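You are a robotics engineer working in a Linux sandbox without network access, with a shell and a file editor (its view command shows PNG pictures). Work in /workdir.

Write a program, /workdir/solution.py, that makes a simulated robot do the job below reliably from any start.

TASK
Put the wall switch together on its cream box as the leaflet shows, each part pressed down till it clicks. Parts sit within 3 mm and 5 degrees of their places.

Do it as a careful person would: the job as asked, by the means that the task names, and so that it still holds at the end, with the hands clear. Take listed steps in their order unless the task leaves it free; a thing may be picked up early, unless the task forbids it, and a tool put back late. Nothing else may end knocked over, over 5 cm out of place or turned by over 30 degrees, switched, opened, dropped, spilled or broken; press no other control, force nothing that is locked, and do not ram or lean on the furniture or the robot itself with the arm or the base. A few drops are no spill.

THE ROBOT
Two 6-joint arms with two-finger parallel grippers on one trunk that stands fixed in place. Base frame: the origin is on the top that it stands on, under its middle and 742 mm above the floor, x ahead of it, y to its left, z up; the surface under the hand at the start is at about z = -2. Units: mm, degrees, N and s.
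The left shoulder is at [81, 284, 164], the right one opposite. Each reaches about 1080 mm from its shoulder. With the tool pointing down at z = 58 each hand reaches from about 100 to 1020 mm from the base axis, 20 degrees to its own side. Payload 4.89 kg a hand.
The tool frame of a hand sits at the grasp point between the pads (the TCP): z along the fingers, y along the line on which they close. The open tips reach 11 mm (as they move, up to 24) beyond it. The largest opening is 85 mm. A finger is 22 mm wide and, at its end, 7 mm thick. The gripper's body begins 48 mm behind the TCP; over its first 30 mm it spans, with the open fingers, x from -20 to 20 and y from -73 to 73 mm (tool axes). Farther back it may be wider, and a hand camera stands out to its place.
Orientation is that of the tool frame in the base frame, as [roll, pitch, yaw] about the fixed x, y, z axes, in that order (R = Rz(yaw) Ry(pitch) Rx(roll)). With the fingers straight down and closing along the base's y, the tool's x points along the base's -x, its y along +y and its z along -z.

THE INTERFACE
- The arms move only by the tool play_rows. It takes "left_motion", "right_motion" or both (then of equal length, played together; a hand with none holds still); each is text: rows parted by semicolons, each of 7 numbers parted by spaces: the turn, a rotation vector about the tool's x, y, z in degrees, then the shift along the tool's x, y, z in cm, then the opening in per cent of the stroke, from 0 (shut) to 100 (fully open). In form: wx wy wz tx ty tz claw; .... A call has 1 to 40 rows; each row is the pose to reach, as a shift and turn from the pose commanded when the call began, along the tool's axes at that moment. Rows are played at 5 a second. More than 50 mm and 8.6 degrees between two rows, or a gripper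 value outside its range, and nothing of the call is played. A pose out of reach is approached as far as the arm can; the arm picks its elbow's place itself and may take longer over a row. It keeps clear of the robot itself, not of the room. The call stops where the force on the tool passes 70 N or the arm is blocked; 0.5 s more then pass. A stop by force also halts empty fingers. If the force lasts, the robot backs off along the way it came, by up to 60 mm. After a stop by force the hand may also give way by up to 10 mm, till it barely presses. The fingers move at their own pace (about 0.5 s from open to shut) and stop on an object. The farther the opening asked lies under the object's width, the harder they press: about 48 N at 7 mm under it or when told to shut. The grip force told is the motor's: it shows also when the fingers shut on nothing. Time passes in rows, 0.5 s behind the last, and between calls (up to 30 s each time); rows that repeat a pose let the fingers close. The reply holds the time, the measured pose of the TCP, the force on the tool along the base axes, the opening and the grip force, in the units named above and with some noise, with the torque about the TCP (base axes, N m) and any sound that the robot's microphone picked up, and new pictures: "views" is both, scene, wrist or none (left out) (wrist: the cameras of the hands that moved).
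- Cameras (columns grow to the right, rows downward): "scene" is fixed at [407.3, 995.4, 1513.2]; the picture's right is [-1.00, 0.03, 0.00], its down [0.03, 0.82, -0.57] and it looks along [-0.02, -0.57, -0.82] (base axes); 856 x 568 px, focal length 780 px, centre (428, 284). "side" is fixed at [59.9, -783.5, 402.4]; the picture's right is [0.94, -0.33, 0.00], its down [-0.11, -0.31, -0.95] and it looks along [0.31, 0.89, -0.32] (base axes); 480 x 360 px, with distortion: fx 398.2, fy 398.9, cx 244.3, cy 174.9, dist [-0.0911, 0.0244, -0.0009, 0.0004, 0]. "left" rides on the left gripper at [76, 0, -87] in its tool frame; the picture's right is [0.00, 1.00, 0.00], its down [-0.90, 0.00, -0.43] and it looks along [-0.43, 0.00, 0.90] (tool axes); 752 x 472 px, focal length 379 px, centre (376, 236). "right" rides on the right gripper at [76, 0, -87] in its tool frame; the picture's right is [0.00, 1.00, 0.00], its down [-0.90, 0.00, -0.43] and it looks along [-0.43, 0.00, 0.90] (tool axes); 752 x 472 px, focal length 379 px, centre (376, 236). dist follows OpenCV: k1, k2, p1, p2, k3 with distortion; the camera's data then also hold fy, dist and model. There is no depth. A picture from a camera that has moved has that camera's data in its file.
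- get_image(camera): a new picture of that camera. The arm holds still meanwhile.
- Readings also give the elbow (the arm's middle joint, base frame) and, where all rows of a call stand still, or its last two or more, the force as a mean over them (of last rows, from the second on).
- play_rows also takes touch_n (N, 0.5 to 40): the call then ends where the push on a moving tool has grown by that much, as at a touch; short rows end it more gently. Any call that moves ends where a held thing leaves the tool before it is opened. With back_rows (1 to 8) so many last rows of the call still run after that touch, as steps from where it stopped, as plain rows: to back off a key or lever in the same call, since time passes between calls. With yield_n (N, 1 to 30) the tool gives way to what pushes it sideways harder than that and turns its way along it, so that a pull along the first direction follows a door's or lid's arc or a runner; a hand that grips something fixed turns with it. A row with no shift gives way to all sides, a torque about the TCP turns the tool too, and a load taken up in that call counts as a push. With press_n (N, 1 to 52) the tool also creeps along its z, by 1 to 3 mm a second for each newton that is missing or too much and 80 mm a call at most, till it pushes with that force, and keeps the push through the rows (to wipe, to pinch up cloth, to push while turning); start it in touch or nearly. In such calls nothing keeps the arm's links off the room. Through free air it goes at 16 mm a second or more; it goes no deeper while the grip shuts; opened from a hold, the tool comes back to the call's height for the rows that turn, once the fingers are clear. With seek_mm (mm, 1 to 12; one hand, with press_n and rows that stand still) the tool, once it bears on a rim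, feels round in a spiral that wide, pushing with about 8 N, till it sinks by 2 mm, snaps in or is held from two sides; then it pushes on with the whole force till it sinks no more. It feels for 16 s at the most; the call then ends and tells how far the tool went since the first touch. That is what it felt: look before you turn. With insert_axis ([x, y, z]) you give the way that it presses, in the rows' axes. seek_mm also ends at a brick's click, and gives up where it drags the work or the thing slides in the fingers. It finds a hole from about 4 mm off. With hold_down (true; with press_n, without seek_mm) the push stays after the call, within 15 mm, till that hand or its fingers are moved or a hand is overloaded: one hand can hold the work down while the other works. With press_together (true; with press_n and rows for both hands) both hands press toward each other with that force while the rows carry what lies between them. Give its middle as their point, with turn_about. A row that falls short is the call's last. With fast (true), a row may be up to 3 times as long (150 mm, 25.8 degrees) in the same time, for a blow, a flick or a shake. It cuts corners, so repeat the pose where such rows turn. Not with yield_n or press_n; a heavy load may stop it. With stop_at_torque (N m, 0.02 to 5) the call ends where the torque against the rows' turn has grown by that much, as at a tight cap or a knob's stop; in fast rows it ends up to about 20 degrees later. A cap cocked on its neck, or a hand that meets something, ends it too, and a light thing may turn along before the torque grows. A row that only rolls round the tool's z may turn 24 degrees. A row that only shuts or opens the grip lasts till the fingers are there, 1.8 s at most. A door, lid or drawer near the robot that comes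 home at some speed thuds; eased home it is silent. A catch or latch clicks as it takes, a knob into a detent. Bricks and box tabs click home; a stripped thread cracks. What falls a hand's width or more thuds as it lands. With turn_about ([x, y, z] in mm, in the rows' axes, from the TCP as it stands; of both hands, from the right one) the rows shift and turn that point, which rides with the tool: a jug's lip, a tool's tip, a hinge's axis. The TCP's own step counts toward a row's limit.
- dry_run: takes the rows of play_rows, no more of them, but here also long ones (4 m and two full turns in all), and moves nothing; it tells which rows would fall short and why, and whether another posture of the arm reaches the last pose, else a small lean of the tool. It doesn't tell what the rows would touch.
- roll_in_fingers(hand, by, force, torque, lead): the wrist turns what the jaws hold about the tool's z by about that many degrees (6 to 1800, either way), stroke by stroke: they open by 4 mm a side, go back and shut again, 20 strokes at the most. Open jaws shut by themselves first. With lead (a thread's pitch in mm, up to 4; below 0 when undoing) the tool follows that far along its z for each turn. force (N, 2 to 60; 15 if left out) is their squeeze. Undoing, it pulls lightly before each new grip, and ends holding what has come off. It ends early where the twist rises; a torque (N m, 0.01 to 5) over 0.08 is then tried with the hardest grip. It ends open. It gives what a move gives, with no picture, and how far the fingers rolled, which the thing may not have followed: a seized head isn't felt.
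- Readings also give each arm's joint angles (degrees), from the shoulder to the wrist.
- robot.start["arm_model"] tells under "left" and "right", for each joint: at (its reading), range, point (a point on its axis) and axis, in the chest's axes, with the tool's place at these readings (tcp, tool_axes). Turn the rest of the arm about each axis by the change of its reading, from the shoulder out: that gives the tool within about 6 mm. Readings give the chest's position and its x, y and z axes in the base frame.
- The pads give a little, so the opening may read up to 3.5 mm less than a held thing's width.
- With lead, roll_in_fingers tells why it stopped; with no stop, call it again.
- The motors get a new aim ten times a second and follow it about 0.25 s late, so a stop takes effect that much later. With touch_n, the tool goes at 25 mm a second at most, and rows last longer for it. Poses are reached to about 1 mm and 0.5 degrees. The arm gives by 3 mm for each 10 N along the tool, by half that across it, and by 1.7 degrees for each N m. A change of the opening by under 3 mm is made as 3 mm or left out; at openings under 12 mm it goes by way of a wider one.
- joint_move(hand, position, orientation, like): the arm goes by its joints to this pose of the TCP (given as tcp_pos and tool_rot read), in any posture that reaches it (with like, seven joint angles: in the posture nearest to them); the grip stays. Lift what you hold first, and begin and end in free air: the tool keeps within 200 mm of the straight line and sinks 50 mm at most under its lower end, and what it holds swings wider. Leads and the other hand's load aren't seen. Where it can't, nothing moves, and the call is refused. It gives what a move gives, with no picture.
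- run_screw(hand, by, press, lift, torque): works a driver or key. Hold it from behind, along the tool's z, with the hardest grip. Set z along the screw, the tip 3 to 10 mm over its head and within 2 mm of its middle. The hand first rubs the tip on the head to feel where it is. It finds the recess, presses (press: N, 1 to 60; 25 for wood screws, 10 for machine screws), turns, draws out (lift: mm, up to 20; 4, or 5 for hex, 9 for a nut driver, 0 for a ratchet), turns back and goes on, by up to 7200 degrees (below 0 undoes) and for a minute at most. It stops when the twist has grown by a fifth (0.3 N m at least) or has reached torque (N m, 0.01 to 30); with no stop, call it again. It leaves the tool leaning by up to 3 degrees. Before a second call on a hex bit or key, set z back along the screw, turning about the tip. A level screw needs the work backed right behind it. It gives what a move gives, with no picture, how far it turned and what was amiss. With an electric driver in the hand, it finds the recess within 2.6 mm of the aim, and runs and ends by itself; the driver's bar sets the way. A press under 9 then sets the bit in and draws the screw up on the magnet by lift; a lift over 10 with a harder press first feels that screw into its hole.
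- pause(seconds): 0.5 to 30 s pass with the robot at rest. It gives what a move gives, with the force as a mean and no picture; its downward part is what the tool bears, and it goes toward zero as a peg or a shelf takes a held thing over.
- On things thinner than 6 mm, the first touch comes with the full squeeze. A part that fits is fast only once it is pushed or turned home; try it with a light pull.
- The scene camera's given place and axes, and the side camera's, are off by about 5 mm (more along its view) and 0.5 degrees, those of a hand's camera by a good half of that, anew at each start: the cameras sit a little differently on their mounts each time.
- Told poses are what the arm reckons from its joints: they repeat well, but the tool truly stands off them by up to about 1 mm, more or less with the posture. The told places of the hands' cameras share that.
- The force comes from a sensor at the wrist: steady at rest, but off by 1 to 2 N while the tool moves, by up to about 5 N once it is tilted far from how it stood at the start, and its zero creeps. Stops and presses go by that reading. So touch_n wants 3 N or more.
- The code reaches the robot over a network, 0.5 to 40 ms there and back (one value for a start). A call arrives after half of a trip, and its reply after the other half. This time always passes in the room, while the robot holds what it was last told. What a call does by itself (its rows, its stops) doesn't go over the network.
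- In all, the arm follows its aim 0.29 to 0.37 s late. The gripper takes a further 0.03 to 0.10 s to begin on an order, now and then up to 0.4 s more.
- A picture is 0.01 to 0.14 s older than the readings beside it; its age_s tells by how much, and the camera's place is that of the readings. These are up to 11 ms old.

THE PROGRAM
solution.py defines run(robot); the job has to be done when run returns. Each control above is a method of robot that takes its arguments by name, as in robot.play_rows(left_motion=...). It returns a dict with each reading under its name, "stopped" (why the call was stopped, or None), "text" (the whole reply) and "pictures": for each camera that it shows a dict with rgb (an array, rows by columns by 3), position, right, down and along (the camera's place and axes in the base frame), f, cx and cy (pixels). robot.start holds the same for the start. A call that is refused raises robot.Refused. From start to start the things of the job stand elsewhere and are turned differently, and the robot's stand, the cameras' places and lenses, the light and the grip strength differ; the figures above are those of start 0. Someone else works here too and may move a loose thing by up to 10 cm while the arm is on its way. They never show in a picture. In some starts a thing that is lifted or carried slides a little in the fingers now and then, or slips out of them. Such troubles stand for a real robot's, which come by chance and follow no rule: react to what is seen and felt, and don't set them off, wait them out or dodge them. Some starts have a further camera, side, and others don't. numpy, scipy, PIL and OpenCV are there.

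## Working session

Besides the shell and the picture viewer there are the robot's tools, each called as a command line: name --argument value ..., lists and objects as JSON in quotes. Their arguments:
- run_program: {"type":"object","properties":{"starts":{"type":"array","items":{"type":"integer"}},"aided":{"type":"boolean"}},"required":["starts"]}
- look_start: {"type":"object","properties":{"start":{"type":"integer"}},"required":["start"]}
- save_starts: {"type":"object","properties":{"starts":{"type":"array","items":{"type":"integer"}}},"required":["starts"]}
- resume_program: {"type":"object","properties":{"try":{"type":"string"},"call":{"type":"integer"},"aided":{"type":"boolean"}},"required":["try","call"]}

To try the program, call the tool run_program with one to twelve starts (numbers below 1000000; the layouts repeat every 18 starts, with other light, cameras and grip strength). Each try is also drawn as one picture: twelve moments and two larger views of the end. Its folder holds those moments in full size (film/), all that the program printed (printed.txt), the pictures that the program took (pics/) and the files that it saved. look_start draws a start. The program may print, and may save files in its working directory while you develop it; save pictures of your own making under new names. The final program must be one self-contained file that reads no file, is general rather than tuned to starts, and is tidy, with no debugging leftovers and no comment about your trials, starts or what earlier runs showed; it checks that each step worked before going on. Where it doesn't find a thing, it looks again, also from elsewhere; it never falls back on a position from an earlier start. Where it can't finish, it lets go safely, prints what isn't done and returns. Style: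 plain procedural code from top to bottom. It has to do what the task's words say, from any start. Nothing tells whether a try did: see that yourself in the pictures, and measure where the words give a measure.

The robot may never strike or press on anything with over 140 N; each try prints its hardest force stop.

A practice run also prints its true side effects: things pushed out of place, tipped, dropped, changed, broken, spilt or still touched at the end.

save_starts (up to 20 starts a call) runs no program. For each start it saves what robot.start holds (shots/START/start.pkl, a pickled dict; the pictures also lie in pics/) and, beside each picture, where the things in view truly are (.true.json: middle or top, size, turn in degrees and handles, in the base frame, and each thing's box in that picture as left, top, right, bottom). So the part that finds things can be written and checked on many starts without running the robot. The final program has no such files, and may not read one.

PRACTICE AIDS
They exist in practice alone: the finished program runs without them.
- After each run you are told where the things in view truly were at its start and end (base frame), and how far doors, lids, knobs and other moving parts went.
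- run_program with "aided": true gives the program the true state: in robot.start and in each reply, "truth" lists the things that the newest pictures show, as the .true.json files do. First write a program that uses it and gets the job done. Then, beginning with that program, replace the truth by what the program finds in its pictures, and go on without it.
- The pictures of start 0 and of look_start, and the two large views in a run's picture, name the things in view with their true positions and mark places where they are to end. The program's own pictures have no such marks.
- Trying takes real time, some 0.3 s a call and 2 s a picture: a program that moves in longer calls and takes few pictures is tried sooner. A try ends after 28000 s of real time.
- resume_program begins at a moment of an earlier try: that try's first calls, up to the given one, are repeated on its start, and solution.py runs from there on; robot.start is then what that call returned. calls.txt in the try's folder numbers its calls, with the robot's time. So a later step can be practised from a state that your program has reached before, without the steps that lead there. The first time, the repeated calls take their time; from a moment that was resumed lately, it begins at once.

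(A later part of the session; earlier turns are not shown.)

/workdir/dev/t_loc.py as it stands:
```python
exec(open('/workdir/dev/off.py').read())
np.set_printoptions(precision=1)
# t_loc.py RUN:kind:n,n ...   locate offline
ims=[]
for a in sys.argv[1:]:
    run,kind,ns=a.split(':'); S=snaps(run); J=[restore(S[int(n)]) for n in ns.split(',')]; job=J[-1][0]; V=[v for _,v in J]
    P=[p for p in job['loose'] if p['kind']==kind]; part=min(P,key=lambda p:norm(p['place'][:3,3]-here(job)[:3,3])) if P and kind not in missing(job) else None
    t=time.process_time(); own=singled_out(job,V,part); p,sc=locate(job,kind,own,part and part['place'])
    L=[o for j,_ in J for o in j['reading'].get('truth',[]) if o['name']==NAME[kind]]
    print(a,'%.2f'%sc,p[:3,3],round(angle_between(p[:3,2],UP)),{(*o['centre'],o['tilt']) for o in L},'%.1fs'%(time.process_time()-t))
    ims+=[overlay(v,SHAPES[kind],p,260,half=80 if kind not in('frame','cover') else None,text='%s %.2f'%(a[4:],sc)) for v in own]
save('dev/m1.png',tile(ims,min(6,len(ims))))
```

run_program --starts '[29,36,37,38,39,40]' --aided true

```text
start 29: the program ran to its end; ended at 1687 s after 840 calls; force stops 0; side effects: none; picture: runs/018_start29/film.png
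truly, at the start (base frame, mm): support frame middle [268.0, 291.0, 11.0], turned 139.0 degrees; switch mechanism middle [273.0, 93.0, 14.0], turned -25.0 degrees; switch mechanism middle [203.0, 137.0, 19.0], turned -96.0 degrees; slim outlet insert middle [288.0, 149.0, 11.0], turned -4.0 degrees; rocker key middle [247.0, -145.0, 9.0], turned -20.0 degrees; rocker key middle [167.0, -147.0, 9.0], turned -170.0 degrees; cover plate middle [247.0, -353.0, 9.0], turned -18.0 degrees; wall switch leaflet middle [452.0, -42.0, 127.0], turned -90.0 degrees
truly, at the end (base frame, mm): support frame middle [210.0, -10.0, 34.0], turned 86.0 degrees; switch mechanism middle [209.0, -34.0, 33.0], turned -94.0 degrees; switch mechanism middle [212.0, 14.0, 33.0], turned -94.0 degrees; slim outlet insert middle [210.0, -10.0, 36.0], turned -94.0 degrees; rocker key middle [212.0, 14.0, 50.0], turned -94.0 degrees; rocker key middle [208.0, -33.0, 55.0], turned -95.0 degrees; cover plate middle [247.0, -353.0, 9.0], turned -18.0 degrees; surface box middle [210.0, -10.0, 21.0], turned -94.0 degrees; wall switch board middle [211.0, -11.0, 4.0], turned -94.0 degrees; wall switch leaflet middle [454.0, -45.0, 127.0], turned -91.0 degrees
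Trying again: the frame is not in the fingers
The frame clicked into place.
Trying again: the mechanism is not in the fingers
The mechanism clicked into place.
Trying again: the mechanism is not in the fingers
The mechanism clicked into place.
Trying again: the outlet is not in the fingers
The outlet clicked into place.
Trying again: the rocker is not in the fingers
Trying again: the rocker doesn't go into its place
The rocker clicked into place.
Trying again: the rocker is no longer where it was
Trying again: there is no way to take hold of the rocker
Trying again: there is no way to take hold of the rocker
Trying again: there is no way to take hold of the rocker
Trying again: there is no way to take hold of the rocker
Trying again: there is no way to take hold of the rocker
Trying again: there is no way to take hold of the rocker
Trying again: there is no way to take hold of the rocker
Trying again: the rocker is not in the fingers
Trying again: there is no way to take hold of the rocker
Trying again: there is no way to take hold of the rocker
Trying again: there is no way to take hold of the rocker
Trying again: there is no way to take hold of the rocker
Trying again: there is no way to take hold of the rocker
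Trying again: there is no way to take hold of the rocker
Giving up: too many setbacks with the rocker. Not put in: rocker, cover.
VERDICT 5/7 in place, clicks 5
clock 1687 real 2448 cpu 680 calls 640 pics 185

start 36: the program ran to its end; ended at 2009 s after 850 calls; force stops 0; side effects: none; picture: runs/018_start36/film.png
truly, at the start (base frame, mm): support frame middle [296.0, 321.0, 13.0], turned -21.0 degrees; switch mechanism middle [339.0, 81.0, 8.0], turned 1.0 degrees; switch mechanism middle [302.0, 222.0, 16.0], turned -75.0 degrees; slim outlet insert middle [197.0, 208.0, 16.0], turned 176.0 degrees; rocker key middle [288.0, -65.0, 12.0], turned 112.0 degrees; rocker key middle [214.0, -103.0, 12.0], turned -94.0 degrees; cover plate middle [260.0, -251.0, 13.0], turned 14.0 degrees; wall switch leaflet middle [499.0, 81.0, 130.0], turned -87.0 degrees; surface box middle [245.0, 65.0, 23.0], turned -94.0 degrees; wall switch board middle [245.0, 65.0, 6.0], turned -94.0 degrees
truly, at the end (base frame, mm): support frame middle [244.0, 66.0, 36.0], turned -94.0 degrees; switch mechanism middle [345.0, -135.0, 13.0], turned 120.0 degrees; switch mechanism middle [245.0, 90.0, 37.0], turned -94.0 degrees; slim outlet insert middle [190.0, 209.0, 14.0], turned 176.0 degrees; rocker key middle [288.0, -65.0, 12.0], turned 112.0 degrees; rocker key middle [214.0, -103.0, 12.0], turned -94.0 degrees; cover plate middle [262.0, -251.0, 13.0], turned 15.0 degrees; surface box middle [244.0, 66.0, 23.0], turned -94.0 degrees; wall switch board middle [245.0, 65.0, 6.0], turned -94.0 degrees; wall switch leaflet middle [499.0, 81.0, 130.0], turned -87.0 degrees
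Trying again: the frame is not in the fingers
The frame clicked into place.
Trying again: the mechanism is not in the fingers
Trying again: the mechanism doesn't go into its place
Trying again: the mechanism doesn't go into its place
Trying again: the mechanism doesn't go into its place
Trying again: the mechanism doesn't go into its place
Trying again: the mechanism doesn't go into its place
Trying again: the mechanism doesn't go into its place
Trying again: the mechanism doesn't go into its place
Trying again: the mechanism doesn't go into its place
Trying again: the mechanism doesn't go into its place
Trying again: the mechanism doesn't go into its place
Trying again: the mechanism doesn't go into its place
Giving up: too many setbacks with the mechanism. Not put in: mechanism, mechanism, outlet, rocker, rocker, cover.
VERDICT 2/7 in place, clicks 1
clock 2009 real 3812 cpu 394 calls 714 pics 139

start 37: the program ran to its end; ended at 864 s after 499 calls; force stops 0; side effects: none; picture: runs/018_start37/film.png
truly, at the start (base frame, mm): support frame middle [212.0, 291.0, 7.0], turned -57.0 degrees; switch mechanism middle [227.0, 71.0, 10.0], turned -99.0 degrees; switch mechanism middle [273.0, 170.0, 6.0], turned 17.0 degrees; slim outlet insert middle [172.0, 60.0, 10.0], turned 136.0 degrees; rocker key middle [227.0, -389.0, 1.0], turned 43.0 degrees; rocker key middle [285.0, -145.0, 5.0], turned 103.0 degrees; cover plate middle [334.0, -315.0, 5.0], turned 12.0 degrees; wall switch leaflet middle [470.0, 43.0, 123.0], turned -94.0 degrees; surface box middle [230.0, -30.0, 17.0], turned -82.0 degrees; wall switch board middle [230.0, -30.0, 0.0], turned -82.0 degrees
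truly, at the end (base frame, mm): support frame middle [230.0, -30.0, 30.0], turned -83.0 degrees; switch mechanism middle [227.0, -6.0, 29.0], turned -83.0 degrees; switch mechanism middle [231.0, -29.0, 36.0], turned 97.0 degrees; slim outlet insert middle [172.0, 60.0, 10.0], turned 136.0 degrees; rocker key middle [227.0, -389.0, 1.0], turned 43.0 degrees; rocker key middle [285.0, -145.0, 5.0], turned 103.0 degrees; cover plate middle [334.0, -315.0, 5.0], turned 12.0 degrees; surface box middle [230.0, -30.0, 17.0], turned -82.0 degrees; wall switch board middle [230.0, -30.0, 0.0], turned -82.0 degrees; wall switch leaflet middle [470.0, 43.0, 123.0], turned -94.0 degrees
Trying again: the frame is not in the fingers
The frame clicked into place.
Trying again: the mechanism is not in the fingers
The mechanism clicked into place.
Trying again: the mechanism is not in the fingers
Giving up: no mechanism is to be seen. Not put in: mechanism, outlet, rocker, rocker, cover.
VERDICT 2/7 in place, clicks 2
clock 864 real 1305 cpu 361 calls 362 pics 119

start 38: the program ran to its end; ended at 1809 s after 856 calls; force stops 0; side effects: none; picture: runs/018_start38/film.png
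truly, at the start (base frame, mm): support frame middle [158.0, 223.0, 9.0], turned -72.0 degrees; switch mechanism middle [246.0, 152.0, 7.0], turned 5.0 degrees; switch mechanism middle [235.0, 87.0, 12.0], turned -88.0 degrees; slim outlet insert middle [160.0, 123.0, 12.0], turned 155.0 degrees; rocker key middle [277.0, -196.0, 7.0], turned 65.0 degrees; rocker key middle [297.0, -251.0, 7.0], turned -117.0 degrees; cover plate middle [292.0, -367.0, 13.0], turned -83.0 degrees; wall switch leaflet middle [444.0, -91.0, 125.0], turned -80.0 degrees
truly, at the end (base frame, mm): support frame middle [222.0, -85.0, 32.0], turned 102.0 degrees; switch mechanism middle [227.0, -108.0, 31.0], turned -78.0 degrees; switch mechanism middle [217.0, -61.0, 32.0], turned 102.0 degrees; slim outlet insert middle [222.0, -85.0, 34.0], turned 102.0 degrees; rocker key middle [217.0, -60.0, 63.0], turned 102.0 degrees; rocker key middle [217.0, -61.0, 50.0], turned 104.0 degrees; cover plate middle [293.0, -367.0, 13.0], turned -83.0 degrees; surface box middle [222.0, -85.0, 19.0], turned -78.0 degrees; wall switch board middle [221.0, -84.0, 2.0], turned -78.0 degrees; wall switch leaflet middle [444.0, -91.0, 125.0], turned -80.0 degrees
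Trying again: the frame is not in the fingers
The frame clicked into place.
Trying again: the mechanism is not in the fingers
Trying again: the mechanism doesn't go into its place
Trying again: the mechanism doesn't go into its place
Trying again: the mechanism doesn't go into its place
Trying again: the mechanism doesn't go into its place
The mechanism clicked into place.
Trying again: the mechanism is not in the fingers
The mechanism clicked into place.
Trying again: the outlet is not in the fingers
The outlet clicked into place.
Trying again: the rocker is not in the fingers
The rocker clicked into place.
Trying again: there is no way to take hold of the rocker
Trying again: there is no way to take hold of the rocker
Trying again: there is no way to take hold of the rocker
Trying again: there is no way to take hold of the rocker
Trying again: there is no way to take hold of the rocker
Trying again: there is no way to take hold of the rocker
Trying again: there is no way to take hold of the rocker
Trying again: there is no way to take hold of the rocker
Trying again: there is no way to take hold of the rocker
Trying again: there is no way to take hold of the rocker
Trying again: there is no way to take hold of the rocker
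Trying again: there is no way to take hold of the rocker
Trying again: there is no way to take hold of the rocker
Trying again: there is no way to take hold of the rocker
Trying again: there is no way to take hold of the rocker
Giving up: too many setbacks with the rocker. Not put in: rocker, cover.
VERDICT 4/7 in place, clicks 5
clock 1809 real 2744 cpu 558 calls 673 pics 174

start 39: the program ran to its end; ended at 730 s after 396 calls; force stops 0; side effects: none; picture: runs/018_start39/film.png
truly, at the start (base frame, mm): support frame middle [246.0, 349.0, 10.0], turned -100.0 degrees; switch mechanism middle [310.0, 338.0, 13.0], turned 58.0 degrees; switch mechanism middle [308.0, 276.0, 9.0], turned -10.0 degrees; slim outlet insert middle [238.0, -62.0, 13.0], turned -28.0 degrees; rocker key middle [188.0, 215.0, 8.0], turned 27.0 degrees; rocker key middle [276.0, 191.0, 8.0], turned -68.0 degrees; cover plate middle [146.0, -254.0, 10.0], turned 170.0 degrees; wall switch leaflet middle [439.0, -36.0, 126.0], turned -98.0 degrees; surface box middle [209.0, 69.0, 20.0], turned -100.0 degrees; wall switch board middle [209.0, 69.0, 3.0], turned -100.0 degrees
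truly, at the end (base frame, mm): 
Trying again: the frame is not in the fingers
The frame clicked into place.
Trying again: the mechanism is not in the fingers
Trying again: the mechanism is not in the fingers
The mechanism clicked into place.
Trying again: the mechanism is not in the fingers
Trying again: the mechanism is not in the fingers
Trying again: there is no way to take hold of the mechanism
Trying again: there is no way to take hold of the mechanism
Trying again: there is no way to take hold of the mechanism
Trying again: there is no way to take hold of the mechanism
Trying again: there is no way to take hold of the mechanism
Trying again: there is no way to take hold of the mechanism
Trying again: there is no way to take hold of the mechanism
Trying again: there is no way to take hold of the mechanism
Trying again: there is no way to take hold of the mechanism
Trying again: there is no way to take hold of the mechanism
Trying again: there is no way to take hold of the mechanism
Trying again: there is no way to take hold of the mechanism
Giving up: too many setbacks with the mechanism. Not put in: mechanism, outlet, rocker, rocker, cover.
no verdict StopIteration()
clock 730 real 1084 cpu 273 calls 304 pics 79

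start 40: the program ran to its end; ended at 966 s after 545 calls; force stops 0; side effects: none; picture: runs/018_start40/film.png
truly, at the start (base frame, mm): support frame middle [308.0, 334.0, 9.0], turned 167.0 degrees; switch mechanism middle [210.0, 307.0, 15.0], turned 179.0 degrees; switch mechanism middle [307.0, 122.0, 11.0], turned -5.0 degrees; slim outlet insert middle [309.0, 7.0, 7.0], turned -21.0 degrees; rocker key middle [247.0, -114.0, 11.0], turned 19.0 degrees; rocker key middle [249.0, 127.0, 11.0], turned 12.0 degrees; cover plate middle [187.0, -315.0, 15.0], turned 174.0 degrees; wall switch leaflet middle [461.0, -67.0, 129.0], turned -89.0 degrees
truly, at the end (base frame, mm): support frame middle [222.0, -5.0, 35.0], turned 85.0 degrees; switch mechanism middle [224.0, 19.0, 34.0], turned 85.0 degrees; switch mechanism middle [220.0, -29.0, 34.0], turned 85.0 degrees; slim outlet insert middle [222.0, -6.0, 45.0], turned -95.0 degrees; rocker key middle [247.0, -114.0, 11.0], turned 19.0 degrees; rocker key middle [249.0, 127.0, 11.0], turned 12.0 degrees; cover plate middle [187.0, -316.0, 15.0], turned 174.0 degrees; surface box middle [222.0, -5.0, 22.0], turned -95.0 degrees; wall switch board middle [222.0, -4.0, 5.0], turned -95.0 degrees; wall switch leaflet middle [461.0, -67.0, 129.0], turned -89.0 degrees
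Trying again: the frame is not in the fingers
The frame clicked into place.
Trying again: the mechanism is not in the fingers
The mechanism clicked into place.
Trying again: the mechanism is not in the fingers
The mechanism clicked into place.
Trying again: the outlet is not in the fingers
Giving up: no outlet is to be seen. Not put in: outlet, rocker, rocker, cover.
VERDICT 3/7 in place, clicks 3
clock 966 real 1428 cpu 369 calls 405 pics 121
```

```bash
cd /workdir; for s in 29 36 37 38 39 40; do echo "== $s"; awk '/PIC/{pic=$2} /^DROP|not in the fingers/{ if(!on) print "drop after pic",pic,$0; on=1; c=0} on&&/^PLAN/{c++; if(c==2){print "   pic",pic,$0; on=0}}' runs/018_start$s/log.txt | tr -s ' ' | cut -c1-150; done
```

```text
== 29
drop after pic 8 DROP frame 3
 pic 10 PLAN frame [215.9 2.4 46.5] y88.7 t0.3 ('right', 25.4, 37, 0, 22, '[ 0. 0. 22.4]', 'final') (0.0s)
drop after pic 18 DROP mechanism 4
 pic 20 PLAN mechanism [274. 93.8 12.3] y2.0 t91.5 ('right', 45.0, 57, 42, 67, '[-25.3 0. 7.7]', '[210. 225. 18.1] y120.0 t0.0') (0.7s)
drop after pic 38 DROP mechanism 5
 pic 40 PLAN mechanism [233. 112.6 17.2] y124.0 t178.6 ('right', 45.0, 57, 31, 53, '[-13.9 0. -18. ]', '[195. 165. 13.1] y-120.0 t90.0') (1.8s)
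drop after pic 57 DROP outlet 5
 pic 71 PLAN outlet [167.9 -54.2 15.4] y-5.0 t28.3 ('right', 45.0, 51, 26, 59, '[-13.9 0. 33.1]', '[ 90. -105. 13.6] y-20.0 t0.0') (2.9s)
drop after pic 84 DROP rocker 2
 pic 88 PLAN rocker [ 166.3 -148.3 8.6] y-169.7 t0.1 ('left', 44.8, 57, 0, 36, '[ 0. 0. 22.7]', 'final') (0.1s)
drop after pic 164 DROP rocker 3
 pic 166 PLAN rocker [169.1 -25.5 22.3] y-94.8 t71.3 None (1.5s)
== 36
drop after pic 8 DROP frame 5
 pic 30 PLAN frame [289.7 122. 37.9] y121.3 t38.9 ('right', 25.4, 37, 39, 22, '[ 0. 0. 22.4]', 'final') (0.0s)
drop after pic 41 DROP mechanism 2
 pic 45 PLAN mechanism [340.2 81.8 7.8] y16.6 t92.5 ('right', 45.0, 57, 33, 26, '[-20.9 0. 18.1]', '[ 345. -135. 12.6] y120.0 t0.0') (0.6s)
drop after pic 122 FAIL lay_down RuntimeError('the mechanism is not in the fingers')
 pic 126 PLAN mechanism [ 267.4 -147.8 16.2] y-78.8 t90.6 ('right', 45.0, 57, 51, 16, '[-13.6 0. 15.9]', '[ 345. -135. 12.6] y120.0 t0.0') (0.5s)
== 37
drop after pic 8 DROP frame 4
 pic 10 PLAN frame [235. -6.5 43.4] y98.7 t0.1 ('right', 25.4, 37, 0, 22, '[ 0. 0. 22.4]', 'final') (0.0s)
drop after pic 24 DROP mechanism 5
 pic 28 PLAN mechanism [227.3 71. 9.3] y52.0 t89.4 ('right', 45.0, 57, 39, 18, '[-15.7 0. 19.1]', '[225. 150. 15.1] y140.0 t0.0') (0.4s)
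drop after pic 42 DROP mechanism 4
== 38
drop after pic 8 DROP frame 2
 pic 10 PLAN frame [221.4 -83.6 33.9] y-78.3 t0.6 ('right', 25.4, 37, 1, 22, '[ 0. 0. 22.4]', 'final') (0.0s)
drop after pic 19 DROP mechanism 3
 pic 21 PLAN mechanism [ -69.4 -218.3 15.8] y101.3 t136.2 None (5.8s)
drop after pic 88 DROP mechanism 4
 pic 90 PLAN mechanism [ 180.5 -235.4 8. ] y5.5 t87.0 ('right', 45.0, 57, 38, 16, '[-15.2 0. 13.5]', '[180. 225. 16.9] y140.0 t0.0') (0.5s)
drop after pic 104 DROP outlet 5
 pic 118 PLAN outlet [223.6 -65. 68. ] y86.6 t1.2 ('left', 45.0, 57, 1, 17, '[ 0. 0. 29.4]', 'final') (0.1s)
drop after pic 126 DROP rocker 3
 pic 130 PLAN rocker [ 191.9 -107.6 23.1] y31.4 t101.0 None (1.5s)
== 39
drop after pic 8 DROP frame 5
 pic 10 PLAN frame [222.5 118.3 44.9] y-99.3 t0.3 ('right', 25.4, 37, 0, 22, '[ 0. 0. 22.4]', 'final') (0.0s)
drop after pic 21 DROP mechanism 5
 pic 23 PLAN mechanism [310.1 100.8 5. ] y-22.0 t89.2 ('left', 45.0, 57, 1, 10, '[-12.7 0. 6. ]', '[390. 270. 4.3] y40.0 t90.0') (1.5s)
drop after pic 29 FAIL lay_down RuntimeError('the mechanism is not in the fingers')
 pic 31 PLAN mechanism [309.9 338.6 12.5] y82.6 t93.2 ('left', 45.0, 57, 43, 16, '[-15.2 0. 13.5]', '[285. 360. 17.3] y-140.0 t0.0') (0.4s)
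drop after pic 43 DROP mechanism 4
 pic 47 PLAN mechanism [329.1 -50.3 8.1] y175.8 t1.4 ('left', 45.0, 57, 1, 25, '[ 0. 0. 29.7]', 'final') (0.1s)
drop after pic 50 FAIL pick_up RuntimeError('the mechanism is not in the fingers')
 pic 52 PLAN mechanism [286.5 -49.7 10.3] y-49.7 t179.1 None (1.3s)
== 40
drop after pic 8 DROP frame 4
 pic 10 PLAN frame [238.5 26.4 48. ] y91.4 t0.4 ('right', 25.4, 37, 0, 22, '[ 0. 0. 22.4]', 'final') (0.0s)
drop after pic 21 DROP mechanism 5
 pic 23 PLAN mechanism [317.6 77.5 10.7] y134.4 t171.5 None (2.4s)
drop after pic 40 DROP mechanism 5
 pic 44 PLAN mechanism [310.8 -89.6 9.7] y75.3 t92.0 ('left', 45.0, 57, 33, 16, '[-16. 0. 10.6]', '[ 300. -195. 11.4] y80.0 t0.0') (1.0s)
drop after pic 58 DROP outlet 3
 pic 72 PLAN outlet [182.1 -18.9 37.2] y-5.2 t163.3 None (2.6s)
```

```bash
cd /workdir && python3 dev/t_loc.py 018_start36:mechanism:42,43 018_start37:mechanism:43,44 018_start40:outlet:59,60 018_start38:outlet:105,106 018_start38:rocker:127,128 018_start29:rocker:85,86 018_start29:rocker:165,166 018_start29:outlet:58,59 018_start38:mechanism:20,21
```

```text
018_start36:mechanism:42,43 0.41 [247.1  89.   42.8] 14 {(246.0, 88.0, 43.0, 15), (339.0, 81.0, 8.0, 90)} 5.8s
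018_start37:mechanism:43,44 0.42 [229.9 -30.5  38.3] 10 {(227.0, -6.0, 29.0, 0), (231.0, -29.0, 36.0, 15)} 5.5s
018_start40:outlet:59,60 0.39 [221.6  -1.4  49.2] 21 {(222.0, -6.0, 45.0, 15)} 6.1s
018_start38:outlet:105,106 0.47 [223.2 -64.6  67.9] 2 {(222.0, -66.0, 67.0, 0), (223.0, -65.0, 67.0, 1)} 6.0s
018_start38:rocker:127,128 0.49 [175.8 -76.   15.5] 74 {(277.0, -196.0, 7.0, 0), (216.0, -61.0, 54.0, 10)} 6.3s
018_start29:rocker:85,86 0.46 [171.4  -5.5  28.7] 75 {(205.0, 10.0, 56.0, 36), (167.0, -147.0, 9.0, 0)} 7.2s
018_start29:rocker:165,166 0.49 [ 183.2 -137.7    1.9] 112 {(212.0, 14.0, 50.0, 1), (208.0, -33.0, 55.0, 14)} 6.7s
018_start29:outlet:58,59 0.48 [219.9 -40.6  59.3] 91 {(221.0, -41.0, 60.0, 90)} 6.7s
018_start38:mechanism:20,21 0.54 [ -69.4 -218.3   15.8] 136 {(235.0, 87.0, 12.0, 90), (219.0, -66.0, 51.0, 87)} 1.4s
```

View /workdir/dev/m1.png

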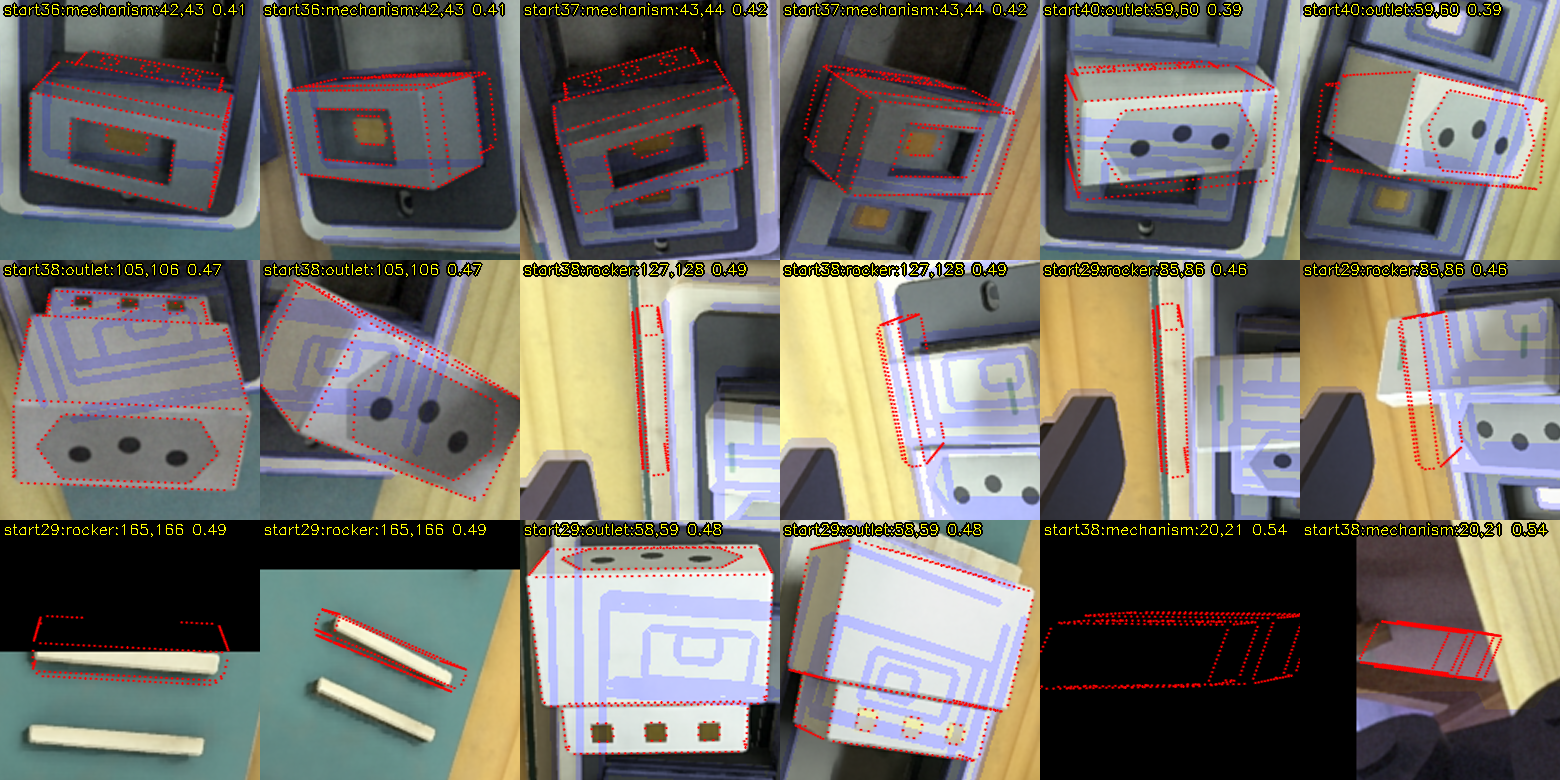

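```bash
cd /workdir && wc -l dev/src/* && cat dev/build.sh
```

```text
   86 dev/src/10_geometry.py
  135 dev/src/20_shapes.py
   83 dev/src/40_arm.py
  260 dev/src/50_vision.py
  148 dev/src/60_finding.py
  225 dev/src/70_planning.py
  262 dev/src/80_moving.py
  207 dev/src/90_task.py
 1406 total
#!/bin/bash
cd /workdir && cat dev/src/*.py "$@" > solution.py && python3 -c "import ast;ast.parse(open('solution.py').read())" && wc -l solution.py
```

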